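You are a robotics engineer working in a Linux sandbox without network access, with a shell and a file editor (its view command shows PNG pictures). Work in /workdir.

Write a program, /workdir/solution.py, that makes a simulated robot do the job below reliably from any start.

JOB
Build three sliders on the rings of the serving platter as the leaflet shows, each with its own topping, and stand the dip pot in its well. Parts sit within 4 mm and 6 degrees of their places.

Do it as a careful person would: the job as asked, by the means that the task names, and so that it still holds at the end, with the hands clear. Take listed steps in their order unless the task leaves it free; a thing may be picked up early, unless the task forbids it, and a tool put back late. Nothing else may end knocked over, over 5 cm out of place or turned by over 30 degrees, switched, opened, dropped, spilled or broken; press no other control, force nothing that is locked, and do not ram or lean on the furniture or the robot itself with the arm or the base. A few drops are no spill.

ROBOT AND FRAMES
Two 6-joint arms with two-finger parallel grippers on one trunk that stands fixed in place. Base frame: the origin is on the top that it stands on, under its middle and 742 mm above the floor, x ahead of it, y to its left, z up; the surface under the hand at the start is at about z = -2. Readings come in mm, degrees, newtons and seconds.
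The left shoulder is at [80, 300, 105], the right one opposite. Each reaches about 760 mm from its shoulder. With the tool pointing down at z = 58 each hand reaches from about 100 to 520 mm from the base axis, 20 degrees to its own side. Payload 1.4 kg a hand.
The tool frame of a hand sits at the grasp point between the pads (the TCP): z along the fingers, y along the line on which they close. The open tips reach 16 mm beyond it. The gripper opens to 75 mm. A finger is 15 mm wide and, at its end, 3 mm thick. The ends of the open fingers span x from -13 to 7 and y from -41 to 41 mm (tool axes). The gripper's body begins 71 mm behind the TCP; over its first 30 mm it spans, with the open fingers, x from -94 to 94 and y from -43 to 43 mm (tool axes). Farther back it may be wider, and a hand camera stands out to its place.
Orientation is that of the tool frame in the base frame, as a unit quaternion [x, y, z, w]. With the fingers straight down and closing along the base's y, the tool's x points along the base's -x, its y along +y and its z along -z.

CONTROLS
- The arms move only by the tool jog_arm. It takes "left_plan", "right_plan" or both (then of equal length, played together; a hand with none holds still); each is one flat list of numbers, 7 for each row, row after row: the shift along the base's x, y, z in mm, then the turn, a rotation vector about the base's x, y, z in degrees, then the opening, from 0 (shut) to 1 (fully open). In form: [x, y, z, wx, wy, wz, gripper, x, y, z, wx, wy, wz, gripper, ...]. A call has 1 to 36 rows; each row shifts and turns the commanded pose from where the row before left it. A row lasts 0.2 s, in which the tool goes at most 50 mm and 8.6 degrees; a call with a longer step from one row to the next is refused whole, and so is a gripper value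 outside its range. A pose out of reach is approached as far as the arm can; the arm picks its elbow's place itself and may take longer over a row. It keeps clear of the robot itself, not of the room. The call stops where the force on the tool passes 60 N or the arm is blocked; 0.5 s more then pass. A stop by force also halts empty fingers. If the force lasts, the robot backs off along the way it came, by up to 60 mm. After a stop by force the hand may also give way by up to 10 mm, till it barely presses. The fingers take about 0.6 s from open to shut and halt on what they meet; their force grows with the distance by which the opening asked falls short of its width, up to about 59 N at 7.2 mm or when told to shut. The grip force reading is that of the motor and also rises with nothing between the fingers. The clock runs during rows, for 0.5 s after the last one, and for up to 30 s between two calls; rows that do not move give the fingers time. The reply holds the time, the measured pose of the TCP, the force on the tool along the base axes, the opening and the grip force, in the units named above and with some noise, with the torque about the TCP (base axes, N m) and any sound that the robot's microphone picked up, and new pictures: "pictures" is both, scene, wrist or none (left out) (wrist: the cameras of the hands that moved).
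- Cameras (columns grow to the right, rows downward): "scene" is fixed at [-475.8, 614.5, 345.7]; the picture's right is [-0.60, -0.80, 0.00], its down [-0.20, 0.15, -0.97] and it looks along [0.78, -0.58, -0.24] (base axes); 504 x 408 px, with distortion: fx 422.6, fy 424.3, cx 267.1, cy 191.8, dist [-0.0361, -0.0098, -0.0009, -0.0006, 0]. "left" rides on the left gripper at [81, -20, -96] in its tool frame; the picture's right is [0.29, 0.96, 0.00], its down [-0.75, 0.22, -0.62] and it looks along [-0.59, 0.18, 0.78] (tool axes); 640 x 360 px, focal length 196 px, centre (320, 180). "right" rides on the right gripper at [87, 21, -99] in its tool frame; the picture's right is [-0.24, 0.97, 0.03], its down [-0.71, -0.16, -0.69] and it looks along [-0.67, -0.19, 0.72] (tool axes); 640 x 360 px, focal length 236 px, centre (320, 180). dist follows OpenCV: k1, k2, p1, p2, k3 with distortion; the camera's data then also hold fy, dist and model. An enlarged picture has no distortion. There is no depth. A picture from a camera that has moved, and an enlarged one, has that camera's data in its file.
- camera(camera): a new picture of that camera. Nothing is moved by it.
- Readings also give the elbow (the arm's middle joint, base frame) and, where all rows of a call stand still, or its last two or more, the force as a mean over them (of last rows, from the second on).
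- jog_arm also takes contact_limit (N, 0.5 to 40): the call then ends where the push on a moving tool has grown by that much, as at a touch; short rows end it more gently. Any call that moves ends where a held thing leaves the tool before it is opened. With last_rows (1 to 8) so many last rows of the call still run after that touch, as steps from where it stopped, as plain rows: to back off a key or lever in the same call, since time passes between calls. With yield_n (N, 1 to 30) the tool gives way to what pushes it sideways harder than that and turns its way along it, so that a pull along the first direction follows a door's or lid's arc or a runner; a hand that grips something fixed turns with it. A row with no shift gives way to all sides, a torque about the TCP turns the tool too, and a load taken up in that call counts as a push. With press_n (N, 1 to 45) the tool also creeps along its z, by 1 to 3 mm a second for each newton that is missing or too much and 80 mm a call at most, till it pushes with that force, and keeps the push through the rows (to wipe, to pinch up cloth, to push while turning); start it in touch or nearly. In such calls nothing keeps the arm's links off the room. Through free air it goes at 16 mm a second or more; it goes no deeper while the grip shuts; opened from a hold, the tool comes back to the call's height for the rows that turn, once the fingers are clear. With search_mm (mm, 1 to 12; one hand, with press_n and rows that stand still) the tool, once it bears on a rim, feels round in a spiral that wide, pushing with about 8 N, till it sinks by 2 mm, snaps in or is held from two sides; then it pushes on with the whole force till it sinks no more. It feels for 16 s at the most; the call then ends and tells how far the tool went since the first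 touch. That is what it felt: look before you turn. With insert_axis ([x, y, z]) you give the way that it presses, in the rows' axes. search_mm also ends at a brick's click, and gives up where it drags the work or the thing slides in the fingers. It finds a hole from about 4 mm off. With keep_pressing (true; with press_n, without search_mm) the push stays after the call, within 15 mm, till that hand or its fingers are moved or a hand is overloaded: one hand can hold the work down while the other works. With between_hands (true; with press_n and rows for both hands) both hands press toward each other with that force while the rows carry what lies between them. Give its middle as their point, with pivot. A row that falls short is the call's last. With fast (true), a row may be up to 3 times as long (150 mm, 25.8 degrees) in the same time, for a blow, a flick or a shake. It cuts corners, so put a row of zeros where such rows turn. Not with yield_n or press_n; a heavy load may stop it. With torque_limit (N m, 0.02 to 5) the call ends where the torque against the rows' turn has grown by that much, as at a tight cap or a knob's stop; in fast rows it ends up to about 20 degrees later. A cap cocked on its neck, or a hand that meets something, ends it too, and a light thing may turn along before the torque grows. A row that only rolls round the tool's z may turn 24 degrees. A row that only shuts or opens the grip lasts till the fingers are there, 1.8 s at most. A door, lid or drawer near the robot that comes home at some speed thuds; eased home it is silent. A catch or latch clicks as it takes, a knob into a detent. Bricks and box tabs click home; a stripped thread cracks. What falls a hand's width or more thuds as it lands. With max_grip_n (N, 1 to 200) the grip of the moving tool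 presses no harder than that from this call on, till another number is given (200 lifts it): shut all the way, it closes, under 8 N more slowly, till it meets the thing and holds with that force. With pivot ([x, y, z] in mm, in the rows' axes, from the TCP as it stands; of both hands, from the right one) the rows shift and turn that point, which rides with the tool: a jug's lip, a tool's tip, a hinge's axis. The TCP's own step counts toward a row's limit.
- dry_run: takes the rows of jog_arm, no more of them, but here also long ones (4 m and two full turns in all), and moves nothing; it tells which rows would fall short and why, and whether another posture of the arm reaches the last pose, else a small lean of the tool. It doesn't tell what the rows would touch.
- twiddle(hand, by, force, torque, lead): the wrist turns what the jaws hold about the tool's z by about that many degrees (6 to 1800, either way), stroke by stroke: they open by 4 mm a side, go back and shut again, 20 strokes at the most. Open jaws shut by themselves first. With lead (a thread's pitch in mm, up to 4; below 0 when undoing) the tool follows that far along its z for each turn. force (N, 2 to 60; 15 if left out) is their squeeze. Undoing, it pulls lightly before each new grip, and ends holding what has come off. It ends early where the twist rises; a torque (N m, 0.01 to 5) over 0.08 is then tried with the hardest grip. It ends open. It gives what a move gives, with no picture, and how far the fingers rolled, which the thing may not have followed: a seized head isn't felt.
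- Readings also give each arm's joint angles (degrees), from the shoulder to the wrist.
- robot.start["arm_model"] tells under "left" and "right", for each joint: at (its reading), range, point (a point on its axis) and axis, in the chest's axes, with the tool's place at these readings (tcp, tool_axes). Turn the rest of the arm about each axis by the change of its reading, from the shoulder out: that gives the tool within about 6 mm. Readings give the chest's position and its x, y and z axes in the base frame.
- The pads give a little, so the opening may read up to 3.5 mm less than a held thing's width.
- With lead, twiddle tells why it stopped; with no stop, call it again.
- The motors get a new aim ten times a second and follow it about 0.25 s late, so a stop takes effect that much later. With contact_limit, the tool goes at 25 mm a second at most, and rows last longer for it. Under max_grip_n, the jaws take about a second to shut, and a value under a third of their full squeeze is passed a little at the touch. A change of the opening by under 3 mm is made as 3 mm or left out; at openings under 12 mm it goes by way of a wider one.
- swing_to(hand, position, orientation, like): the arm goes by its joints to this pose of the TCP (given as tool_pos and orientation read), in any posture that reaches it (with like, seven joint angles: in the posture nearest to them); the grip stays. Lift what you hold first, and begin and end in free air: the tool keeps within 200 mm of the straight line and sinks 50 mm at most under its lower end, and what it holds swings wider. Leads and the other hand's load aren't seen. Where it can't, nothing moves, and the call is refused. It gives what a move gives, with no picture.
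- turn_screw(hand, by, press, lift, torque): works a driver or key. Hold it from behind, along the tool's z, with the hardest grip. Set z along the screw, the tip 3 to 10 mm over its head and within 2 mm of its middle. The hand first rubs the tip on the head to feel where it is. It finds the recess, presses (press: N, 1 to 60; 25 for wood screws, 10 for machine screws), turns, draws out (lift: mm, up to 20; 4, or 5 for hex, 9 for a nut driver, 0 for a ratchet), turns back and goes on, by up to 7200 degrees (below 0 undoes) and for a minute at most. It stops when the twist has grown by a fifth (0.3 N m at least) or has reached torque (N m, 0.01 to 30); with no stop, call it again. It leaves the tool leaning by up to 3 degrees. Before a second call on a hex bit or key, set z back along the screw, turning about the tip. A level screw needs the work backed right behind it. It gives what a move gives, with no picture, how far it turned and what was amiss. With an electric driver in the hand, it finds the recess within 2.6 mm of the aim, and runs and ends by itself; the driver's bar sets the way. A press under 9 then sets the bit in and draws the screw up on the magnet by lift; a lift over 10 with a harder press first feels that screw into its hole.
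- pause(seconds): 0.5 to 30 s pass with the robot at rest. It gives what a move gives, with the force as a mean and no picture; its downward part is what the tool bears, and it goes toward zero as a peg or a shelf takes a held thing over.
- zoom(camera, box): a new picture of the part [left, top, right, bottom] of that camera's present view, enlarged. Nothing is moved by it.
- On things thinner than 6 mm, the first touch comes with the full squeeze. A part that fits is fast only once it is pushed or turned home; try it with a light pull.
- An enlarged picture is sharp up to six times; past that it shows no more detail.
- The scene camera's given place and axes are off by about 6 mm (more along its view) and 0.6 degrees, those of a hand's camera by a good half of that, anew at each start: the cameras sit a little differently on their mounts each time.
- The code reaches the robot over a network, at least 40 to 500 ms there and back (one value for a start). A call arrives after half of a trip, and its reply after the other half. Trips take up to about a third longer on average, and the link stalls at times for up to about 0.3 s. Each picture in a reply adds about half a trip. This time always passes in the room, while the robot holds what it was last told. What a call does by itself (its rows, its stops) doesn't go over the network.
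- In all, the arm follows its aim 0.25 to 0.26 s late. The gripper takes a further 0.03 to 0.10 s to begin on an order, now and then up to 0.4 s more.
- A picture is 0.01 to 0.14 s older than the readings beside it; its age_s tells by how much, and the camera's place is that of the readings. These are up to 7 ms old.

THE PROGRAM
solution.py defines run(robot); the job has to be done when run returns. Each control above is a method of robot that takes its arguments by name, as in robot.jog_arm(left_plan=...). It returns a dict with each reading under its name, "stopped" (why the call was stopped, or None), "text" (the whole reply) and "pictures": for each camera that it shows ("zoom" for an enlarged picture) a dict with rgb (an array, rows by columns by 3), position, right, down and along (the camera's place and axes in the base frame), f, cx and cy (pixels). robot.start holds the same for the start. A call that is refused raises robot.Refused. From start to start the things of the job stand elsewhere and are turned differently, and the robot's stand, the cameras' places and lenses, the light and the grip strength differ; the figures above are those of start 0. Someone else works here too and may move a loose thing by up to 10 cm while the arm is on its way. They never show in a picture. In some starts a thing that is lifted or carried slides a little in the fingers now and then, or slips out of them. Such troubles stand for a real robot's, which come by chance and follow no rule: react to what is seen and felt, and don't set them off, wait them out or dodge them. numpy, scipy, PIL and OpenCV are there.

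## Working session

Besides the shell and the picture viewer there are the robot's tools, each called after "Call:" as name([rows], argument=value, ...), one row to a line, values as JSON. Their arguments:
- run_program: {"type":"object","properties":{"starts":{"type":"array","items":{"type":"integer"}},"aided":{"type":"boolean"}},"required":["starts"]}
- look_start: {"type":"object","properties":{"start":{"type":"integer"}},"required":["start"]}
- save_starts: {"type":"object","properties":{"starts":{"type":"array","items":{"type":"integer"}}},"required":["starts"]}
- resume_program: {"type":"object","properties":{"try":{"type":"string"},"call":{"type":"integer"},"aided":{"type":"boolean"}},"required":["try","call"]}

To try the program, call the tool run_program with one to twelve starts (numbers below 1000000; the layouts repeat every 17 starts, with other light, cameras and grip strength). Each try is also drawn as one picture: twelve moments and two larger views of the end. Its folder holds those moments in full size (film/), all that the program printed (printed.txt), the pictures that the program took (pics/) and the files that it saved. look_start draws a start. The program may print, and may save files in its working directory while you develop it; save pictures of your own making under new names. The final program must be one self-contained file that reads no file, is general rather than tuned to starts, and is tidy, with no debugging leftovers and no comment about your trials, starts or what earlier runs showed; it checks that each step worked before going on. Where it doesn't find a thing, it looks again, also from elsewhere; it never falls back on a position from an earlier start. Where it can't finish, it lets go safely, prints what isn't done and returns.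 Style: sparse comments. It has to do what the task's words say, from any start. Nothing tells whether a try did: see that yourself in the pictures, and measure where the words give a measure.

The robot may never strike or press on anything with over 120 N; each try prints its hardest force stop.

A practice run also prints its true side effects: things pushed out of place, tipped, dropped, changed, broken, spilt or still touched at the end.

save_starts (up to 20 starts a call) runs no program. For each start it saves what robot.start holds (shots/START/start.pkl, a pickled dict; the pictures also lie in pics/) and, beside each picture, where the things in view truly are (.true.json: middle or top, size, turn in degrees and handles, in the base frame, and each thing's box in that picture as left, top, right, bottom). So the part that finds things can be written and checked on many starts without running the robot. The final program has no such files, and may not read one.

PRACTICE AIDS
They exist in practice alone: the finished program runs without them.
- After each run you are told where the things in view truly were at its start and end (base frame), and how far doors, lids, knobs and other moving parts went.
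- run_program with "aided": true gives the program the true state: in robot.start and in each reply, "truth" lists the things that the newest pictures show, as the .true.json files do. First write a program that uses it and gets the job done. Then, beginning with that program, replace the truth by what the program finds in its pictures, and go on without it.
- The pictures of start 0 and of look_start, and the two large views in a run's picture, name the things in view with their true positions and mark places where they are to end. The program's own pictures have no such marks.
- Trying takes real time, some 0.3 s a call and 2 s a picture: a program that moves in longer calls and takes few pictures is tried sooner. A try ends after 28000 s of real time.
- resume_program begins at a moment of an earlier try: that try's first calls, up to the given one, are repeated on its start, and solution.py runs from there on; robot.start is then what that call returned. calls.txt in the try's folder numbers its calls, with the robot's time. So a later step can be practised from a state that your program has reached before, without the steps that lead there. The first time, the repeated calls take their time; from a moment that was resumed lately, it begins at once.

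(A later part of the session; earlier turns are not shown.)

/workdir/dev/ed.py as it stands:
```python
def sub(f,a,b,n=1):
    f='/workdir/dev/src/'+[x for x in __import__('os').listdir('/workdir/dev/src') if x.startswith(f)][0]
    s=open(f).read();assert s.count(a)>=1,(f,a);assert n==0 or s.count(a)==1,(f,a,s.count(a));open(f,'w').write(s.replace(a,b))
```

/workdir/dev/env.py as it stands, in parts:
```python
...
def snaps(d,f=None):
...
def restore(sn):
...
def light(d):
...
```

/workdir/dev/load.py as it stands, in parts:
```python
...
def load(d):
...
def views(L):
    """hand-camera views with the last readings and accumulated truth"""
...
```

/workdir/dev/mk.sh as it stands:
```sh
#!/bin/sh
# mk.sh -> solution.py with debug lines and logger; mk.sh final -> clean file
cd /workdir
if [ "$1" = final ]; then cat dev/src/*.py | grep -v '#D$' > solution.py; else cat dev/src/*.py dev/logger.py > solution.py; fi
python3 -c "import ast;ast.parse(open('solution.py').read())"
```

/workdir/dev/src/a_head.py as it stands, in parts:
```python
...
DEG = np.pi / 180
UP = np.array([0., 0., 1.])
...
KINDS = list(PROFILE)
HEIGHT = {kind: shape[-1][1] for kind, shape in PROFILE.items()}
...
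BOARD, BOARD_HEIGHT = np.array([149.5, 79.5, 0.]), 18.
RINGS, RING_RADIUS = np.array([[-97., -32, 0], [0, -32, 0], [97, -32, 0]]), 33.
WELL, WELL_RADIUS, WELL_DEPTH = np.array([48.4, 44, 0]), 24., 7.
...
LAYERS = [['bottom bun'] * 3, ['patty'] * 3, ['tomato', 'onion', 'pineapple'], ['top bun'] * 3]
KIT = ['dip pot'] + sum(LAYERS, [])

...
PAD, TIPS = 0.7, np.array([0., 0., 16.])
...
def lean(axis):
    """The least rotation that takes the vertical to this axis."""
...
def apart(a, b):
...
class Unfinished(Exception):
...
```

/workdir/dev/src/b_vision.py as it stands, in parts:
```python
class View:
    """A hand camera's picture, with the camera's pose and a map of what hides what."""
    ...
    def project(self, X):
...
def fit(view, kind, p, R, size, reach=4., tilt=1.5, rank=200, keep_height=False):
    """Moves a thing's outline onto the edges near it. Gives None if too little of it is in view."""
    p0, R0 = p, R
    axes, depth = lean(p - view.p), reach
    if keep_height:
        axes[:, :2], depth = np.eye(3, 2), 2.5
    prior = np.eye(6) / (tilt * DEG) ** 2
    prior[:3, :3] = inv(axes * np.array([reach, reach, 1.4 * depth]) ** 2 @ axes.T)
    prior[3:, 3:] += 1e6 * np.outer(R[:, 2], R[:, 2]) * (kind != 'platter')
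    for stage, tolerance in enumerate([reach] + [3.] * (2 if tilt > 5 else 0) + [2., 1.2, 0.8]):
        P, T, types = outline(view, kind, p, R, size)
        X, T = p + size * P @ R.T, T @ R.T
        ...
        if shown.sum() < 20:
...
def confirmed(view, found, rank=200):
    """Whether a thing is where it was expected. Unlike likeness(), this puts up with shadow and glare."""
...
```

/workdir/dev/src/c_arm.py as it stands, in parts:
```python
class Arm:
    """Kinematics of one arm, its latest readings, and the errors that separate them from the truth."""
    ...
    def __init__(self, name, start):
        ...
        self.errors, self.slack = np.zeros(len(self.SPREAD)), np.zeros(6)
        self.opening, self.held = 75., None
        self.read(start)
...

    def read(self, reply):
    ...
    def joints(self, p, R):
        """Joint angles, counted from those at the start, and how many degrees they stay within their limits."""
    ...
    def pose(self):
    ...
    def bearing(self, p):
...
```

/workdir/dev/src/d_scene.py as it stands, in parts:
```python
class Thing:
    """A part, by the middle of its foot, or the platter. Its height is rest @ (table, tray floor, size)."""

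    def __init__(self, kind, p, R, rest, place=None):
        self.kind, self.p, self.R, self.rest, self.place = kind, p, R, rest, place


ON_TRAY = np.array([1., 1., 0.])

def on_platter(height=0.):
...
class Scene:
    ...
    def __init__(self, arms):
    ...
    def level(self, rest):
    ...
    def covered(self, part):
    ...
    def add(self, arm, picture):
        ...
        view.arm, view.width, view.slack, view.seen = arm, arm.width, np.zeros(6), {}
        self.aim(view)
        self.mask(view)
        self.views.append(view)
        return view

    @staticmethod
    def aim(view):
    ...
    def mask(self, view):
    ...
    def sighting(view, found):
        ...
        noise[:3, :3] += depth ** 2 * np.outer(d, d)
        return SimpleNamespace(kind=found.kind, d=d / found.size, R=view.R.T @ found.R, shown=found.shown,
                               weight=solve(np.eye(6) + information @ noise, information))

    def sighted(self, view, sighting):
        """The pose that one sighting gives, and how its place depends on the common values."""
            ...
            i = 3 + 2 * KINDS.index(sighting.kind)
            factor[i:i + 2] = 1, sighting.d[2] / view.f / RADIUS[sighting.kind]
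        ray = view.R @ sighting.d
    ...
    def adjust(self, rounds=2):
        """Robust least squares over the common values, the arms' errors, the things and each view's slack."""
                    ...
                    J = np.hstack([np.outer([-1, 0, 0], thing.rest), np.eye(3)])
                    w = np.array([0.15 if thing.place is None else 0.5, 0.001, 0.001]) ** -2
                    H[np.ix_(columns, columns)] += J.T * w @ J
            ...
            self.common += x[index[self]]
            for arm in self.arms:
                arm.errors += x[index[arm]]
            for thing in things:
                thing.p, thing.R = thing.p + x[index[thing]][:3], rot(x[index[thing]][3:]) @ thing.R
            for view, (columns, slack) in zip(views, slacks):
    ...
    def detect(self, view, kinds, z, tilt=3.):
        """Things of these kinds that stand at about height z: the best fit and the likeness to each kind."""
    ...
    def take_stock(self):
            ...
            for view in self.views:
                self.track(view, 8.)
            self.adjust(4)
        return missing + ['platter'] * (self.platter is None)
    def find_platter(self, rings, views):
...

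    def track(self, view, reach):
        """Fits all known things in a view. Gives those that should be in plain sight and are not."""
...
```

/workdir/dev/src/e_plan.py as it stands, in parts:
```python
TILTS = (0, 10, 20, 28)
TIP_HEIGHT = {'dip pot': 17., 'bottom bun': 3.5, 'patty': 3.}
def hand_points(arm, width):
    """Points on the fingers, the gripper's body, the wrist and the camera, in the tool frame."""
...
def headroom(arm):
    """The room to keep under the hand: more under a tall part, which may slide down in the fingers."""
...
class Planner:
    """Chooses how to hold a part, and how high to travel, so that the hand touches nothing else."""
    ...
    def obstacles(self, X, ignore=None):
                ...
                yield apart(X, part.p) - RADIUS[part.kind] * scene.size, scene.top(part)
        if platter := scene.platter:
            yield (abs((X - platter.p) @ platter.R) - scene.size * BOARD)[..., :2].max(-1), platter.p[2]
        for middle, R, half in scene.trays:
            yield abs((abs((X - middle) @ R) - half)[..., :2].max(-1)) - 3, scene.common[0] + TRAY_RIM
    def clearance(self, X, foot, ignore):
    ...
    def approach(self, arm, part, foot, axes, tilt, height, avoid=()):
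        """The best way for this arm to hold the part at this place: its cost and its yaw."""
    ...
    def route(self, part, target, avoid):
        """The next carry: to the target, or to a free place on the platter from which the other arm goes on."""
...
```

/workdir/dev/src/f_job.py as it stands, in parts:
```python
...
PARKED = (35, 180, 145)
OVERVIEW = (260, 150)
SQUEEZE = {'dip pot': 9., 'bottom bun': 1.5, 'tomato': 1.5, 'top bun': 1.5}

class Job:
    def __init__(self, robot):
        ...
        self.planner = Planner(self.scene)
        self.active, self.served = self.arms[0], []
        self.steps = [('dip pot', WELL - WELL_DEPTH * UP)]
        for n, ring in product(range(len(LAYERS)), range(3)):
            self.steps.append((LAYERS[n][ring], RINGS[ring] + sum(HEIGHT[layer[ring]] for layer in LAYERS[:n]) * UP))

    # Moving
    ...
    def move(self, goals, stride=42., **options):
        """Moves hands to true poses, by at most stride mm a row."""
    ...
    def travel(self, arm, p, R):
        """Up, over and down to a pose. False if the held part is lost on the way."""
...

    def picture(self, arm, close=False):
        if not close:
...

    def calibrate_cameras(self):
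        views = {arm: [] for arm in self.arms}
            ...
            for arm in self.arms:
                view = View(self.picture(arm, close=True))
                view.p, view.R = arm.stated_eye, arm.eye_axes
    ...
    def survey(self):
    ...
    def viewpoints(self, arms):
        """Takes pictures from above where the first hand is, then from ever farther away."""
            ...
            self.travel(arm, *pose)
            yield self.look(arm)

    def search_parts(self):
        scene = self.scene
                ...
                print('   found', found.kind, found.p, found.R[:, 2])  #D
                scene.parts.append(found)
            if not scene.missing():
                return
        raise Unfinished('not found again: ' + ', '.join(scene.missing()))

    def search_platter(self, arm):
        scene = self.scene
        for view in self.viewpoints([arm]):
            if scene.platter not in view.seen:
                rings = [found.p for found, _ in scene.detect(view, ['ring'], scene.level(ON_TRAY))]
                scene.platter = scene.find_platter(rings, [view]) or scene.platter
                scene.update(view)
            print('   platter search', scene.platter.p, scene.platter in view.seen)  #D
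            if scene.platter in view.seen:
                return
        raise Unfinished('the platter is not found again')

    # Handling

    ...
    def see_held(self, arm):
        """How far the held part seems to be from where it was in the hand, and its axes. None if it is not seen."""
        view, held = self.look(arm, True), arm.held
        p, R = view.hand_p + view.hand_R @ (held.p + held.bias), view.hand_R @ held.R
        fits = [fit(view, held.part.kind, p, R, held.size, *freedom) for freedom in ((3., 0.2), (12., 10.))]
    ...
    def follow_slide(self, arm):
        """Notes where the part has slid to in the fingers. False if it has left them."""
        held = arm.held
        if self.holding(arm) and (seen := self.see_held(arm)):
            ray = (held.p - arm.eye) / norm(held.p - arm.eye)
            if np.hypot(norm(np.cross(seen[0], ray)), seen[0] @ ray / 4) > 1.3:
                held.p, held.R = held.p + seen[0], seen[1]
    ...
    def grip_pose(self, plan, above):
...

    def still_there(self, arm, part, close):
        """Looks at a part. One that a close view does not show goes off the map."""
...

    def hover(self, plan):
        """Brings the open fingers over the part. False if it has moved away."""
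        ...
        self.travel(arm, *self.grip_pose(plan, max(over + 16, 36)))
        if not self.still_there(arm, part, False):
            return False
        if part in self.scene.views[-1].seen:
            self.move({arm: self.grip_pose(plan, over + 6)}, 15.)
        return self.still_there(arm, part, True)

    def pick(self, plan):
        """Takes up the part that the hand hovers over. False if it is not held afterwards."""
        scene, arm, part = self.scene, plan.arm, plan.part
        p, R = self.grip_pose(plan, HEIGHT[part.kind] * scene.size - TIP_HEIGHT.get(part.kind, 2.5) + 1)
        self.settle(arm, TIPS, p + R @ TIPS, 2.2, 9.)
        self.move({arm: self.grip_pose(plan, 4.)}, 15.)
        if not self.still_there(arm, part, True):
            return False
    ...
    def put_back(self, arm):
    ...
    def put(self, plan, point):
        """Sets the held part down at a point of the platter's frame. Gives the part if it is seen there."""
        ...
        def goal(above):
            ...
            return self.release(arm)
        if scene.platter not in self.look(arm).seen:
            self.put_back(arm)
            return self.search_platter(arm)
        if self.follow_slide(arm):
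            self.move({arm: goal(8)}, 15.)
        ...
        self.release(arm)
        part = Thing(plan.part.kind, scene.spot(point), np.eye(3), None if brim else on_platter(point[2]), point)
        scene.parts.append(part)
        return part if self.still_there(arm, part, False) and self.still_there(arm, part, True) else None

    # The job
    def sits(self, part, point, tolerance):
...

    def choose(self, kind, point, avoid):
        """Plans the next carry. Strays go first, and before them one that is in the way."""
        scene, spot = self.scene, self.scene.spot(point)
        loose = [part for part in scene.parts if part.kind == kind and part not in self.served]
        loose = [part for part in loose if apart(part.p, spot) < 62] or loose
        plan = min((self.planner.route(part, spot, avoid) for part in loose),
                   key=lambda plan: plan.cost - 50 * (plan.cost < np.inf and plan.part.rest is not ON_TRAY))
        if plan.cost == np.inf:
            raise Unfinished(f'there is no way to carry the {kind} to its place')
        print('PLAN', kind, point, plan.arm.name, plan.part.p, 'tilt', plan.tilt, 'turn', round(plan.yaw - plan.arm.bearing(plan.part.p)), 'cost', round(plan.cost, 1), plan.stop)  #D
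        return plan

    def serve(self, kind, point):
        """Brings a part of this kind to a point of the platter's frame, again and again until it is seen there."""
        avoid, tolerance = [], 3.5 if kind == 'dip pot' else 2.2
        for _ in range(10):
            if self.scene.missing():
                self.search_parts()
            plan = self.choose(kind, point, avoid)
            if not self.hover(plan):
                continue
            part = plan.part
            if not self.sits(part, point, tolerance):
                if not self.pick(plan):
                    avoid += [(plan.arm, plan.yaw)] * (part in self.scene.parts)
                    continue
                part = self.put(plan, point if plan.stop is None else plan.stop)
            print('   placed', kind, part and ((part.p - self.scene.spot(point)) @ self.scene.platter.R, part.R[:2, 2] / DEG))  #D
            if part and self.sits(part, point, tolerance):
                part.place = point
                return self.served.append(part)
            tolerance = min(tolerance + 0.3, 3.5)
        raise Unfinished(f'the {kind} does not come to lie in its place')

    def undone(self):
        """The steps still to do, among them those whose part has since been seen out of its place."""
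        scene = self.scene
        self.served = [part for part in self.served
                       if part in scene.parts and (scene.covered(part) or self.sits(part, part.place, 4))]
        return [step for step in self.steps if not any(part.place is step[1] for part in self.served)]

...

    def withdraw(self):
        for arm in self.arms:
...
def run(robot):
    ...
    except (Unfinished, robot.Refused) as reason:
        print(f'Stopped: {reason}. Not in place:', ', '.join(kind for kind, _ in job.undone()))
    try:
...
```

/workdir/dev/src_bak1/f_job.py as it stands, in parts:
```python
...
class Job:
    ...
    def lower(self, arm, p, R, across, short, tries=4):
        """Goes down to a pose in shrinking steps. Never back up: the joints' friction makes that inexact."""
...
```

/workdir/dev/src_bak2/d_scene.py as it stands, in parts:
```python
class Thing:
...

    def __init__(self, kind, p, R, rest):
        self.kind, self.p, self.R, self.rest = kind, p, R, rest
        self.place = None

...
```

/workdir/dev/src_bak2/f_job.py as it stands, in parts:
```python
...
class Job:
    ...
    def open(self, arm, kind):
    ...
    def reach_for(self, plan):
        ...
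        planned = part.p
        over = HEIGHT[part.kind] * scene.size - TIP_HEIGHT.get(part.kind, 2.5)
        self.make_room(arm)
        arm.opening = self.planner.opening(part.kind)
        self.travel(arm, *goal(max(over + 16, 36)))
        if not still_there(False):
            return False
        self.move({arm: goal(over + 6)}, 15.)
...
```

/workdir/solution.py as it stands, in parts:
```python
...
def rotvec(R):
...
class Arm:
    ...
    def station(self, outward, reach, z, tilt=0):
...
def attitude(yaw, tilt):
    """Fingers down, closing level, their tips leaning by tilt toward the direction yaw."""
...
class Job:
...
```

View /workdir/dev/m1.png

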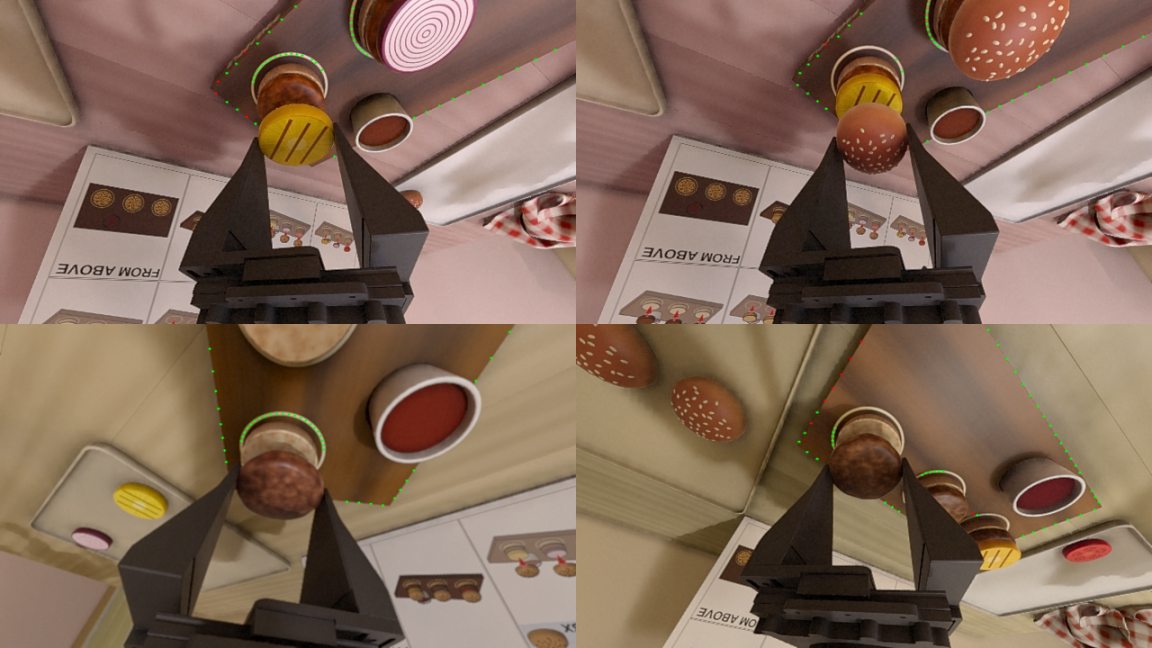

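```bash
cd /workdir; export OMP_NUM_THREADS=1 OPENBLAS_NUM_THREADS=1; cat > /tmp/e.py <<'E'
import sys;sys.path.insert(0,'/workdir/dev')
from ed import sub
sub('a','24., 7.','24., 6.5')
sub('b',"[reach] + [3.] * (2 if tilt > 5 else 0) + [2., 1.2, 0.8]","[reach] + [3.] * (2 if tilt > 5 else 0) + [1.2 if keep_height else 2., 1.2, 0.8]")
s=open('/workdir/dev/src/d_scene.py').read()
i=s.index('    def track(self, view, reach):')
s=s[:i]+'''    def track(self, view, things):
        """Fits things of the map in a view. Gives those that should be in plain sight and are not."""
        absent = []
        for thing in things:
            distance, rank = norm(thing.p - view.p), view.rank.get(thing, 0)
            view.seen.pop(thing, None)
            if distance > 400:
                continue
            stacked = thing.kind not in ('platter', 'dip pot') and thing.rest is not None and thing.rest[2] > 0
            tilt = 0.3 if stacked else 1.5 if thing.rest is ON_TRAY or thing is self.platter else 8
            found = fit(view, thing.kind, thing.p, thing.R, self.size, 8., tilt, rank, stacked)
            if found and (found.shown > 0.45 or thing is self.platter):
                if confirmed(view, found, rank):
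                    view.seen[thing] = self.sighting(view, found)
                elif distance < 280 and (found.match < 0.4 if thing is self.platter else found.shown > 0.6):
                    absent.append(thing)
        return absent

    def loose(self):
        """What is followed from view to view. Layers of a stack look too much alike from the side."""
        parts = [part for part in self.parts if part.place is None and not self.covered(part)]
        return [part for part in parts if part.rest is ON_TRAY] + [self.platter] * bool(self.platter)

    def forget(self, thing):
        """The thing has moved: its earlier sightings go on serving the arms' calibration only."""
        former = copy(thing)
        for view in self.views:
            if thing in view.seen:
                view.seen[former] = view.seen.pop(thing)

    def missing(self):
        kinds = list(KIT)
        for part in self.parts + [arm.held.part for arm in self.arms if arm.held]:
            kinds.remove(part.kind)
        return kinds

    def update(self, view, things):
        """Takes a new view in, following things that have shifted. Gives those that are gone."""
        absent = self.track(view, things)
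        self.adjust()
        for thing in [thing for thing in things if thing in view.seen and view.seen[thing].shown > 0.6]:
            p = self.sighted(view, view.seen[thing])[0]
            distance = norm(p - view.p)
            if norm(np.cross(p - thing.p, p - view.p)) > (1 + distance / 100) * distance:
                print('   shifted', thing.kind, p - thing.p, round(distance))  #D
                sighting = view.seen.pop(thing)
                if distance < 260:
                    self.forget(thing)
                    view.seen[thing], thing.p = sighting, p
                self.adjust()
        view.arm.slack = view.slack
        return absent

    def outside(self, X):
        """How far points are outside the platter's footprint."""
        return (abs((X - self.platter.p) @ self.platter.R) - self.size * BOARD)[..., :2].max(-1)

    def find_rest(self, view, part):
        """Takes a stray part to lie flat on what is under it, unless the view fits clearly better with a lean."""
        on_tray = any((abs((part.p - middle) @ R) - half)[:2].max() < 0 for middle, R, half in self.trays)
        rest = on_platter() if self.outside(part.p) < 0 else ON_TRAY if on_tray else ON_TABLE
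        if under := [HEIGHT[other.kind] for other in self.parts if other is not part and apart(other.p, part.p) < 22]:
            rest = rest + sum(under) * UP
        p, rank = np.r_[part.p[:2], self.level(rest)], view.rank[part]
        flat = fit(view, part.kind, p, np.eye(3), self.size, 14., 0.3, rank, True)
        free = fit(view, part.kind, part.p, part.R, self.size, 8., 10., rank)
        print('   rest', rest, flat and (round(flat.match, 2), flat.p - p), free and (round(free.match, 2), free.p - p, free.R[:2, 2] / DEG))  #D
        if flat and free and flat.match > max(0.8, free.match - 0.08) and abs(flat.p[2] - p[2]) < 3.5:
            self.forget(part)
            part.p, part.R, part.rest = flat.p, np.eye(3), rest

    def explained(self, view, found):
        """Whether a fit is only a known part mistaken for another, or lies where it would be hidden."""
        middle = found.p + HEIGHT[found.kind] / 2 * found.R[:, 2]
        for part in self.parts:
            top = self.top(part)
            heights = np.array([(part.p[2] + top) / 2, top, middle[2]])
            misses = apart(view.p + np.outer(heights - view.p[2], middle - view.p) / (middle[2] - view.p[2]), part.p)
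            if (part.kind == found.kind and misses[0] < 14) or (middle[2] < top + 2 and any(misses < [22, 22, 35])):
                return True
        floor = on_platter() if self.outside(found.p) < -15 else ON_TABLE
        return found.p[2] < self.level(floor) - 11

    def discover(self, view, kinds):
        """A part of one of these kinds that is not on the map, at whatever height it lies."""
        best, part = 0.6, None
        highest = max([self.top(p) for p in self.parts if p.kind != 'dip pot'] + [self.level(on_platter())])
        for z in np.arange(self.level(ON_TRAY), highest + 10, 16):
            for found, scores in self.detect(view, KINDS, z, 10.):
                score = scores[found.kind] * (0.5 + found.match / 2) * (found.kind in kinds)
                if score > best and found.p[2] < highest + 15 and not self.explained(view, found):
                    best, part = score, Thing(found.kind, found.p, found.R, None)
        return part


'''
open('/workdir/dev/src/d_scene.py','w').write(s)
sub('d','''        parts = [part for part in self.parts if part.place is None and not self.covered(part)]
        return [part for part in parts if part.rest is ON_TRAY] + [self.platter] * bool(self.platter)
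''','''        parts = [part for part in self.parts if part.rest is ON_TRAY and not self.covered(part)]
        return parts + [self.platter] * bool(self.platter)
''')
sub('d','def loose(self)','def landmarks(self)')
sub('d','ON_TRAY = np.array([1., 1., 0.])','ON_TABLE, ON_TRAY = np.array([1., 0., 0.]), np.array([1., 1., 0.])')
sub('d','''    def __init__(self, kind, p, R, rest, place=None):
        self.kind, self.p, self.R, self.rest, self.place = kind, p, R, rest, place
''','''    def __init__(self, kind, p, R, rest):
        self.kind, self.p, self.R, self.rest = kind, p, R, rest
''')
sub('d','0.15 if thing.place is None else 0.5','0.15')
sub('d','''                self.track(view, 8.)
''','''                self.mask(view)
                view.seen = {}
                self.track(view, self.landmarks())
''')
sub('d','''        self.aim(view)
        self.mask(view)
        self.views.append(view)
''','''        if arm.last_view:
            view.slack, view.seen, arm.last_view.seen = arm.last_view.slack, arm.last_view.seen, {}
        self.aim(view)
        self.mask(view)
        self.views.append(view)
        arm.last_view = view
''')
sub('d','shown=found.shown,\n','shown=found.shown, f=view.f,\n')
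sub('d','sighting.d[2] / view.f','sighting.d[2] / sighting.f')
sub('c',"self.opening, self.held = 75., None","self.opening, self.held, self.last_view = 75., None, None")
sub('e','''        if platter := scene.platter:
            yield (abs((X - platter.p) @ platter.R) - scene.size * BOARD)[..., :2].max(-1), platter.p[2]
''','''        if scene.platter:
            yield scene.outside(X), scene.platter.p[2]
''')
sub('f','''        for arm in self.arms:
            arm.read(reply)
''','''        for arm in self.arms:
            arm.read(reply)
            arm.last_view = None
''')
s=open('/workdir/dev/src/f_job.py').read()
i,j=s.index('    def picture(self'),s.index('    def calibrate_cameras')
s=s[:i]+'''    def close_up(self, arm, point):
        """An enlarged picture round a point of the tool frame."""
        view = View(self.robot.start['pictures'][arm.name])
        view.p, view.R = arm.eye, arm.eye_axes
        half = np.array([16, 9]) * round(view.f / 26)
        middle = np.clip(view.project(point), half, view.cover.shape[::-1] - half).astype(int)
        return self.robot.zoom(camera=arm.name, box=np.r_[middle - half, middle + half].tolist())['pictures']['zoom']

    def look(self, arm):
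        """Takes a picture and brings the map up to date with it."""
        scene = self.scene
        view = scene.add(arm, self.robot.camera(camera=arm.name)['pictures'][arm.name])
        view.absent = scene.update(view, scene.landmarks())
        print('   look', len(scene.views), [t.kind[:3] for t in view.seen], 'absent', [t.kind for t in view.absent], view.slack[:3], round(scene.size, 4))  #D
        for part in view.absent:
            if part in scene.parts and (found := scene.discover(view, [part.kind])):
                print('   moved', part.kind, part.p, found.p)  #D
                scene.parts[scene.parts.index(part)] = found
        for old in scene.views[:-1]:
            old.image = old.cover = None
        return view

    def inspect(self, arm, part):
        """Measures a part in a close view. False if it has moved; one that is not there goes off the map."""
        scene, before, (p, R) = self.scene, part.p, arm.pose()
        if part not in scene.parts:
            return False
        view = scene.add(arm, self.close_up(arm, (part.p + HEIGHT[part.kind] / 2 * UP - p) @ R))
        if part.rest is None and part.kind != 'dip pot':
            scene.find_rest(view, part)
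        scene.update(view, [part])
        print('   inspect', len(scene.views), part.kind, part in view.seen, part.p - before, view.slack[:3])  #D
        if part not in view.seen:
            scene.parts.remove(part)
        elif part.kind == 'dip pot' and scene.sighted(view, view.seen[part])[1][2, 2] < np.cos(4.5 * DEG):
            part.rest = None
            scene.adjust()
        return part in view.seen and apart(part.p, before) < 10

'''+s[j:]
i,j=s.index('    def still_there('),s.index('    def hover(')
s=s[:i]+s[j:]
i,j=s.index('    def search_platter('),s.index('    # Handling')
s=s[:i]+'''    def search_platter(self, arm):
        scene = self.scene
        for view in self.viewpoints([arm]):
            if scene.platter not in view.seen and not self.served:
                rings = [found.p for found, _ in scene.detect(view, ['ring'], scene.level(ON_TRAY))]
                scene.platter = scene.find_platter(rings, [view]) or scene.platter
                scene.update(view, [scene.platter])
            print('   platter search', scene.platter.p, scene.platter in view.seen)  #D
            if scene.platter in view.seen:
                return
        raise Unfinished('the platter is not found again')

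'''+s[j:]
i,j=s.index('    def choose('),s.index('    def withdraw(')
s=s[:i]+'''    def choose(self, kind, point, avoid):
        """Plans the next carry. Strays go first, and before them one that is in the way."""
        scene, spot = self.scene, self.scene.spot(point)
        loose = [part for part in scene.parts if part.kind == kind and part not in self.served]
        loose = [part for part in loose if apart(part.p, spot) < 62] or loose
        plan = min((self.planner.route(part, spot, avoid) for part in loose),
                   key=lambda plan: plan.cost - 50 * (plan.part.rest is not ON_TRAY))
        if plan.cost == np.inf:
            raise Unfinished(f'there is no way to carry the {kind} to its place')
        print('PLAN', kind, point, plan.arm.name, plan.part.p, 'tilt', plan.tilt, 'turn', round(plan.yaw - plan.arm.bearing(plan.part.p)), 'cost', round(plan.cost, 1), plan.stop)  #D
        return plan

    def serve(self, step):
        """Brings a part to its place on the platter, again and again until it is seen there."""
        scene, (kind, point) = self.scene, STEPS[step]
        avoid, tolerance = [], 3.5 if kind == 'dip pot' else 2.3
        for _ in range(10):
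            if scene.missing():
                self.search_parts()
            plan = self.choose(kind, point, avoid)
            if not self.hover(plan):
                continue
            part = plan.part
            if not self.sits(part, point, tolerance - 0.5):
                if not self.pick(plan):
                    avoid += [(plan.arm, plan.yaw)] * (part in scene.parts)
                    continue
                part = self.put(plan, point if plan.stop is None else plan.stop)
            print('   placed', kind, part and ((part.p - scene.spot(point)) @ scene.platter.R, scene.sighted(scene.views[-1], scene.views[-1].seen[part])[1][:2, 2] / DEG))  #D
            if part and self.sits(part, point, tolerance):
                self.served[part] = step
                return
            tolerance = min(tolerance + 0.25, 3.5)
        raise Unfinished(f'the {kind} does not come to lie in its place')

    def undone(self):
        return [step for step in range(len(STEPS)) if step not in self.served.values()]

    def build(self):
        scene = self.scene

        def urgency(step):
            """Layer by layer, and in a layer the farthest ring first, so that little is carried over fresh stacks."""
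            layer = (step + 2) // 3
            sources = [part.p for part in scene.parts if part.kind in KIT[3 * layer - 2:3 * layer + 1] and part not in self.served]
            return layer, -sum(apart(scene.spot(STEPS[step][1]), p) for p in sources)

        self.survey()
        for _ in range(3 * len(STEPS)):
            if not self.undone():
                return
            self.serve(min(self.undone(), key=urgency))
        raise Unfinished('the parts do not stay in their places')

'''+s[j:]
open('/workdir/dev/src/f_job.py','w').write(s)
sub('f','View(self.picture(arm, close=True))','View(self.close_up(arm, TIPS))')
sub('f',"OVERVIEW = (260, 150)\n","")
sub('f','''        self.active, self.served = self.arms[0], []
        self.steps = [('dip pot', WELL - WELL_DEPTH * UP)]
        for n, ring in product(range(len(LAYERS)), range(3)):
            self.steps.append((LAYERS[n][ring], RINGS[ring] + sum(HEIGHT[layer[ring]] for layer in LAYERS[:n]) * UP))
''','''        self.active, self.served = self.arms[0], {}
''')
sub('a',"KIT = ['dip pot'] + sum(LAYERS, [])","""STEPS = [('dip pot', WELL - WELL_DEPTH * UP)] + [
    (layer[ring], RINGS[ring] + sum(HEIGHT[below[ring]] for below in LAYERS[:n]) * UP)
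    for n, layer in enumerate(LAYERS) for ring in range(3)]
KIT = [kind for kind, _ in STEPS]""")
sub('f','''        view, held = self.look(arm, True), arm.held
''','''        held = arm.held
        view = self.scene.add(arm, self.close_up(arm, held.p + HEIGHT[held.part.kind] / 2 * held.R[:, 2]))
        self.scene.update(view, [])  #D
''')
sub('f','''        if not self.still_there(arm, part, False):
            return False
        if part in self.scene.views[-1].seen:
            self.move({arm: self.grip_pose(plan, over + 6)}, 15.)
        return self.still_there(arm, part, True)
''','''        self.look(arm)
        return self.inspect(arm, part)
''')
sub('f','''        p, R = self.grip_pose(plan, HEIGHT[part.kind] * scene.size - TIP_HEIGHT.get(part.kind, 2.5) + 1)
        self.settle''','''        over = HEIGHT[part.kind] * scene.size - TIP_HEIGHT.get(part.kind, 2.5)
        self.move({arm: self.grip_pose(plan, over + 6)}, 15.)
        if not self.inspect(arm, part):
            return False
        p, R = self.grip_pose(plan, over + 1)
        self.settle''')
sub('f','if not self.still_there(arm, part, True):','if not self.inspect(arm, part):')
sub('f','''        if scene.platter not in self.look(arm).seen:
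            self.put_back(arm)
            return self.search_platter(arm)
''','''        platter = scene.platter
        if platter in self.look(arm).absent:
            self.search_platter(arm)
            if scene.platter is not platter:
                return self.put(plan, point)
            self.travel(arm, *goal(headroom(arm) + 5))
''')
sub('f','''        part = Thing(plan.part.kind, scene.spot(point), np.eye(3), None if brim else on_platter(point[2]), point)
        scene.parts.append(part)
        return part if self.still_there(arm, part, False) and self.still_there(arm, part, True) else None
''','''        part = Thing(plan.part.kind, scene.spot(point), np.eye(3), on_platter(point[2]))
        scene.parts.append(part)
        self.look(arm)
        return part if self.inspect(arm, part) else None
''')
sub('f','''                scene.parts.append(found)
            if not scene.missing():''','''                scene.parts.append(found)
                # What it may have knocked against is inspected again.
                self.served = {part: step for part, step in self.served.items()
                               if scene.covered(part) or apart(part.p, found.p) > 80}
            if not scene.missing():''')
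sub('f',"', '.join(kind for kind, _ in job.undone())","', '.join(KIT[step] for step in job.undone())")
E
python3 /tmp/e.py; dev/mk.sh; cat > dev/t28.py <<'E'
# why no route in start 5
from env import *
d='runs/020_start5';SN=snaps(d);L=light(d);sn=SN[max(SN)];S,v=restore(sn);S.arms=[Arm(n,L[0][2]) for n in('left','right')];P=Planner(S)
print(S.platter.p,S.spot(RINGS[0]),S.arms[0].base)
part=[p for p in S.parts if p.kind=='bottom bun'][0];print(part.p)
for arm in S.arms:
  for tilt in TILTS:print(arm.name,tilt,P.approach(arm,part,part.p,np.eye(3),tilt,60),P.approach(arm,part,S.spot(RINGS[0]),np.eye(3),tilt,60))
arm=S.arms[0]
for tilt in(-20,-10,0):
 for turn in range(-100,101,20):
    p,R=P.grip_pose(part.kind,part.p,np.eye(3),arm.bearing(part.p)+turn,tilt);X=p+hand_points(arm,70)@R.T
    print(tilt,turn,'%.1f %.1f %.1f %.1f'%(P.clearance(X,part.p,part),apart(X,arm.base).min(),arm.joints(p,R)[1],arm.joints(p+55*UP,R)[1]),arm.joints(p,R)[0]/DEG)
print(arm.limits.T/DEG)
E
python3 dev/t28.py
```

```text
[239.   117.9   19.57] [141.19 127.53  19.55] [ 60.1 300.1   0. ]
[177.09 347.13   6.31]
left 0 (inf, None) (0.4444444444444444, np.float64(-34.83065493460552))
left 10 (inf, None) (0.4444444444444444, np.float64(-34.83065493460552))
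left 20 (inf, None) (0.4444444444444444, np.float64(-34.83065493460552))
left 28 (inf, None) (0.4444444444444444, np.float64(-34.83065493460552))
right 0 (inf, None) (1.234567901234568, np.float64(29.257336550723323))
right 10 (inf, None) (0.0, np.float64(79.25733655072332))
right 20 (inf, None) (0.0, np.float64(79.25733655072332))
right 28 (inf, None) (0.0, np.float64(79.25733655072332))
-20 -100 20.0 66.5 25.7 12.3 [ 19.94 -43.43  76.36 -21.63  17.24 -56.9 ]
-20 -80 20.8 72.9 27.1 12.1 [ 12.26 -35.1   70.74 -21.    14.54 -44.43]
-20 -60 15.7 77.3 25.7 11.3 [  3.99 -29.    65.79 -19.63  11.38 -32.85]
-20 -40 17.2 56.3 24.3 10.3 [ -4.59 -24.78  61.95 -18.23   7.9  -21.83]
-20 -20 19.8 51.0 23.3 9.5 [-13.34 -22.3   59.51 -17.22   4.2  -11.15]
-20 0 18.5 54.3 22.9 9.2 [-22.17 -21.47  58.68 -16.86   0.4   -0.63]
-20 20 15.8 65.2 23.3 9.5 [-30.99 -22.3   59.51 -17.22  -3.4    9.89]
-20 40 15.8 87.1 24.3 10.3 [-39.74 -24.78  61.95 -18.23  -7.1   20.56]
-20 60 21.1 88.7 25.7 11.3 [-48.32 -29.    65.79 -19.63 -10.58  31.58]
-20 80 34.4 72.9 27.1 12.1 [-56.59 -35.11  70.74 -21.   -13.74  43.16]
-20 100 44.6 66.5 25.7 12.3 [-64.27 -43.43  76.36 -21.63 -16.44  55.64]
-10 -100 29.7 65.6 25.0 12.9 [  9.8  -51.63  77.08 -21.34   9.67 -68.36]
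-10 -80 27.1 68.9 28.3 13.7 [  4.92 -44.6   73.23 -22.22   8.36 -53.12]
-10 -60 22.4 79.4 28.4 13.9 [ -1.13 -39.26  69.76 -22.34   6.67 -39.17]
-10 -40 24.8 48.9 28.2 13.9 [ -7.85 -35.53  67.02 -22.12   4.71 -25.97]
-10 -20 29.5 26.4 27.9 13.8 [-14.93 -33.31  65.27 -21.86   2.6  -13.2 ]
-10 0 27.1 28.1 27.8 13.7 [-22.17 -32.58  64.67 -21.75   0.4   -0.63]
-10 20 23.1 49.9 27.9 13.8 [-29.41 -33.31  65.27 -21.86  -1.8   11.94]
-10 40 22.4 81.1 28.2 13.9 [-36.49 -35.53  67.02 -22.12  -3.92  24.71]
-10 60 30.2 80.5 28.4 13.9 [-43.2  -39.27  69.76 -22.34  -5.87  37.91]
-10 80 35.4 68.9 28.3 13.7 [-49.25 -44.6   73.23 -22.22  -7.56  51.86]
-10 100 40.5 65.6 25.0 12.9 [-54.13 -51.63  77.08 -21.34  -8.87  67.1 ]
0 -100 35.2 65.8 25.0 12.6 [ -2.98 -56.37  77.07 -20.35   0.4  -81.44]
0 -80 29.3 66.4 26.9 14.6 [ -4.94 -52.26  75.16 -22.55   0.4  -63.41]
0 -60 26.7 72.5 28.7 16.1 [ -8.28 -48.88  73.4  -24.17   0.4  -46.75]
0 -40 32.7 50.9 30.1 17.1 [-12.49 -46.4   71.98 -25.24   0.4  -30.95]
0 -20 37.4 11.0 31.0 17.7 [-17.21 -44.89  71.06 -25.84   0.4  -15.67]
0 0 36.0 5.4 31.4 17.9 [-22.17 -44.38  70.75 -26.03   0.4   -0.63]
0 20 29.3 44.4 31.0 17.7 [-27.12 -44.89  71.07 -25.84   0.4   14.41]
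0 40 26.0 79.0 30.1 17.1 [-31.84 -46.4   71.98 -25.24   0.4   29.69]
0 60 31.7 72.5 28.7 16.1 [-36.05 -48.89  73.4  -24.17   0.4   45.48]
0 80 35.3 66.4 26.9 14.6 [-39.39 -52.27  75.16 -22.55   0.4   62.15]
0 100 36.3 65.8 25.0 12.6 [-41.36 -56.38  77.07 -20.35   0.4   80.18]
[[-148.26 -112.81  -70.9  -169.94  -87.6  -118.63]
 [ 172.74   93.19  102.1     6.06   88.4   117.37]]
```

```bash
cd /workdir; cat > dev/probe_near.py <<'E'

def run(robot):
    job = Job(robot)
    for arm in job.arms:
        job.move({arm: arm.station(20, 250, 120)})
    shown = 0
    for arm in job.arms:
      for tilt in (-20, -10, 0):
        out = []
        for turn in range(-100, 101, 20):
            lo, hi = 60, 220
            for _ in range(5):
                r = (lo + hi) / 2
                p, R = arm.station(20, r, 20)[0], attitude(20 * arm.side + turn, tilt)
                a = arm.station(20, 250, 70)[0]
                rows = [[*(a - arm.p), *(rotvec(R @ arm.R.T) / DEG), 1], [*(p + 50 * UP - a), 0, 0, 0, 1], [0, 0, -50, 0, 0, 0, 1]]
                t = robot.dry_run(**{arm.name + '_plan': [float(v) for row in rows for v in row]})['text']
                if shown < 6: print(r, t[:600]); shown += 1
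                if 'short' in t and 'no row' not in t.lower(): lo = r
                else: hi = r
            X = arm.station(20, hi, 20)[0] + hand_points(arm, 70) @ R.T
            out.append('%d:%d(%d)' % (turn, hi, apart(X, arm.base).min()))
        print(arm.name, tilt, *out)
    robot.zoom(camera='scene', box=[60, 60, 330, 400])
E
cat dev/src/*.py dev/probe_near.py > solution.py
```

```text
(no output)
```

Call:
run_program(starts=[5], aided=true)

```text
start 5: the program ran to its end; ended at 82 s after 333 calls; force stops 0; side effects: none; picture: runs/021_start5/film.png
truly, at the start (base frame, mm): serving platter middle [248.0, 113.0, 8.0], turned -25.0 degrees; bottom bun middle [187.0, 523.0, 11.0], turned -151.0 degrees; fried patty middle [280.0, 526.0, 10.0], turned -83.0 degrees; tomato slice middle [246.0, -246.0, 8.0], turned -152.0 degrees; sesame top bun middle [409.0, 385.0, 17.0], turned -170.0 degrees; bottom bun middle [173.0, 448.0, 11.0], turned 99.0 degrees; fried patty middle [290.0, 442.0, 10.0], turned -33.0 degrees; onion slice middle [271.0, -330.0, 8.0], turned -34.0 degrees; sesame top bun middle [356.0, -166.0, 17.0], turned -49.0 degrees; bottom bun middle [190.0, 341.0, 11.0], turned -130.0 degrees; fried patty middle [300.0, 359.0, 10.0], turned 17.0 degrees; pineapple slice middle [254.0, -163.0, 9.0], turned 16.0 degrees; sesame top bun middle [396.0, -298.0, 17.0], turned -108.0 degrees; dip pot middle [384.0, -224.0, 20.0], turned -136.0 degrees; cream tray middle [352.0, -237.0, 5.0], turned -84.0 degrees; slider platter leaflet middle [572.0, 159.0, 132.0], turned -83.0 degrees
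truly, at the end (base frame, mm): serving platter middle [248.0, 113.0, 8.0], turned -25.0 degrees; fried patty middle [280.0, 526.0, 10.0], turned -83.0 degrees; tomato slice middle [246.0, -246.0, 8.0], turned -152.0 degrees; sesame top bun middle [409.0, 385.0, 17.0], turned -170.0 degrees; fried patty middle [290.0, 442.0, 10.0], turned -33.0 degrees; onion slice middle [271.0, -330.0, 8.0], turned -34.0 degrees; sesame top bun middle [356.0, -166.0, 17.0], turned -49.0 degrees; bottom bun middle [190.0, 341.0, 11.0], turned -130.0 degrees; fried patty middle [300.0, 359.0, 10.0], turned 17.0 degrees; pineapple slice middle [254.0, -163.0, 9.0], turned 16.0 degrees; sesame top bun middle [396.0, -298.0, 17.0], turned -108.0 degrees; dip pot middle [384.0, -224.0, 20.0], turned -136.0 degrees; white tray middle [275.0, 441.0, 5.0], turned -83.0 degrees; cream tray middle [352.0, -237.0, 5.0], turned -84.0 degrees; napkin middle [237.0, 699.0, 25.0], its own corners [[268.0, 748.0, 0.0], [112.0, 701.0, 8.0], [276.0, 633.0, 35.0], [363.0, 669.0, 2.0]], 21% lying open; slider platter leaflet middle [572.0, 159.0, 132.0], turned -83.0 degrees
140.0 every row is in reach
100.0 left hand would fall short: row 2, 3 (row 2: the arm would meet the robot's body; short by 25.0 mm and 0.0 degrees; no clear posture reaches the last pose from here; it does with the tool turned by [-5.0, 28.0, 10.0] degrees about the base axes)
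120.0 left hand would fall short: row 2, 3 (row 2: the arm would meet the robot's body; short by 4.0 mm and 0.0 degrees; no clear posture reaches the last pose from here; it does with the tool turned by [-2.0, 14.0, 5.0] degrees about the base axes)
130.0 every row is in reach
125.0 left hand would fall short: row 3 (row 3: the arm would meet the robot's body; short by 46.0 mm and 0.0 degrees; another posture of the arm reaches the last pose)
140.0 every row is in reach
left -20 -100:130(70) -80:125(71) -60:105(59) -40:125(54) -20:130(53) 0:125(51) 20:95(38) 40:95(60) 60:105(67) 80:125(71) 100:145(84)
left -10 -100:135(74) -80:125(67) -60:115(70) -40:130(51) -20:150(50) 0:145(47) 20:110(40) 40:95(58) 60:115(70) 80:130(72) 100:140(79)
left 0 -100:135(74) -80:130(70) -60:125(72) -40:130(52) -20:165(46) 0:165(45) 20:125(44) 40:100(60) 60:120(68) 80:130(70) 100:135(74)
right -20 -100:145(84) -80:125(71) -60:105(67) -40:95(61) -20:95(40) 0:125(51) 20:130(56) 40:125(54) 60:105(58) 80:125(71) 100:135(74)
right -10 -100:140(79) -80:130(72) -60:110(65) -40:95(57) -20:110(41) 0:145(47) 20:145(47) 40:135(54) 60:115(70) 80:130(72) 100:135(74)
right 0 -100:140(79) -80:130(70) -60:120(68) -40:100(58) -20:125(45) 0:165(45) 20:165(48) 40:140(56) 60:125(72) 80:130(70) 100:135(74)
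```

```bash
cd /workdir; export OMP_NUM_THREADS=1 OPENBLAS_NUM_THREADS=1; cat > dev/t29.py <<'E'
from env import *
d='runs/020_start5';L=light(d);arm=Arm('left',L[0][2]);print(arm.eye)
for turn,r in zip(range(-100,101,20),[135,130,125,130,165,165,125,100,120,130,135]):
    H=hand_points(arm,70);X=arm.station(20,r,20)[0]+H@attitude(20+turn,0).T;a=apart(X,arm.base);print(turn,r,'cam %.0f other %.0f'%(a[-27:].min(),a[:-27].min()),H[a[:-27].argmin()],'eye %.0f'%apart(arm.station(20,r,20)[0]+attitude(20+turn,0)@arm.eye,arm.base))
import json
for s in (5,22):
    J=json.load(open(glob.glob(f'shots/{s}/pics/*scene.true.json')[0]));J=J if isinstance(J,list) else J['things'];print([t['centre'] for t in J if t['name']=='bottom bun'])
E
python3 dev/t29.py
```

```text
[ 83.5  -12.27 -95.83]
-100 135 cam 142 other 75 [-17.  -58.7 -50. ] eye 161
-80 130 cam 113 other 71 [  9.  -58.7 -50. ] eye 131
-60 125 cam 82 other 73 [  9.  -58.7 -50. ] eye 98
-40 130 cam 53 other 94 [  9.  -58.7 -50. ] eye 73
-20 165 cam 46 other 146 [  9.  -58.7 -50. ] eye 84
0 165 cam 46 other 160 [  9.  -35.7 -50. ] eye 82
20 125 cam 44 other 109 [  9.   35.7 -50. ] eye 65
40 100 cam 61 other 68 [  9.   58.7 -50. ] eye 77
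60 120 cam 101 other 68 [  9.   58.7 -50. ] eye 119
80 130 cam 135 other 71 [  9.   58.7 -50. ] eye 153
100 135 cam 162 other 75 [-17.   58.7 -50. ] eye 180
[[187.0, 523.0, 11.0], [173.0, 448.0, 11.0], [190.0, 341.0, 11.0]]
[[187.0, 523.0, 11.0], [173.0, 448.0, 11.0], [190.0, 341.0, 11.0]]
```

```bash
cd /workdir; export OMP_NUM_THREADS=1 OPENBLAS_NUM_THREADS=1; cat > /tmp/e.py <<'E'
import sys;sys.path.insert(0,'/workdir/dev')
from ed import sub
sub('e','''            gap = self.clearance(X, foot, part)
            if gap > -3 and apart(X, arm.base).min() > 95 and norm(X[:, :2], axis=1).min() > 75:
                tried = sum(20 * (abs(bearing + turn - yaw) < 35) for other, yaw in avoid if other is arm)
                options.append(((turn / 45) ** 2 + max(0, 8 - gap) ** 2 / 3 + tried, bearing + turn, p, R))
''','''            gap, room = self.clearance(X, foot, part), min((apart(X, post) - girth).min() for post in posts)
            if gap > -3 and room > 0:
                cost = (turn / 45) ** 2 + max(0, 8 - gap) ** 2 / 3 + max(0, 25 - room) ** 2 / 100
                cost += sum(20 * (abs(bearing + turn - yaw) < 35) for other, yaw in avoid if other is arm)
                options.append((cost, bearing + turn, p, R))
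''')
sub('e','''        for turn in range(-100, 101, 10) if''','''        posts = [np.zeros(3)] + [other.base + other.errors[14:17] for other in self.scene.arms]
        girth = np.where(points[:, 0] > 40, 54, 76)
        for turn in range(-100, 101, 10) if''')
sub('e','''        poses.append((arm.base + rot''','''        # Close to the base the camera needs room to pass.
        turning = min(t, 1 - t) * abs(b[3] - b[0] - a[3] + a[0]) / (20 * DEG)
        reach += max(0, 175 - reach) * min(1, turning)
        poses.append((arm.base + rot''')
E
python3 /tmp/e.py; dev/mk.sh; python3 dev/t28.py | head -7; cat > dev/lg.sh <<'E'
#!/bin/sh
# notable events of runs
for d in "$@"; do echo "== $d"; grep 'PLAN\|placed\|shifted\|moved\|found\|!!\|slid\|not seen\|absent \[.\+\] \[\|platter search\|rest \|inspect.*False\|Stopped\|Error\|stock' $d/out.txt | sed 's/array//g; s/np.float64//g; s/  */ /g' | cut -c1-150 | awk '/^PLAN/{if(n>2||(n>0&&!ok))printf "%s",b; b="";n=0;ok=0; if($0~/None$/&&key==$2$3$4$5$6){printf "%s",last; n=5}; key=$2$3$4$5$6; if($0!~/None$/)n=5} /placed/{ok=1;last=$0"\n"} {b=b $0 "\n";n++} END{if(n>2||!ok)printf "%s",b}'; done
E
chmod +x dev/lg.sh
```

```text
[239.   117.9   19.57] [141.19 127.53  19.55] [ 60.1 300.1   0. ]
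[177.09 347.13   6.31]
left 0 (np.float64(2.293066536683826), np.float64(61.90261687285525)) (np.float64(0.1802664952811803), np.float64(-54.83065493460552))
left 10 (np.float64(3.8207584585889443), np.float64(51.90261687285525)) (np.float64(0.21323277352472716), np.float64(-44.83065493460552))
left 20 (np.float64(5.519173162998072), np.float64(51.90261687285525)) (0.4444444444444444, np.float64(-34.83065493460552))
left 28 (inf, None) (0.4444444444444444, np.float64(-34.83065493460552))
right 0 (inf, None) (1.234567901234568, np.float64(29.257336550723323))
```

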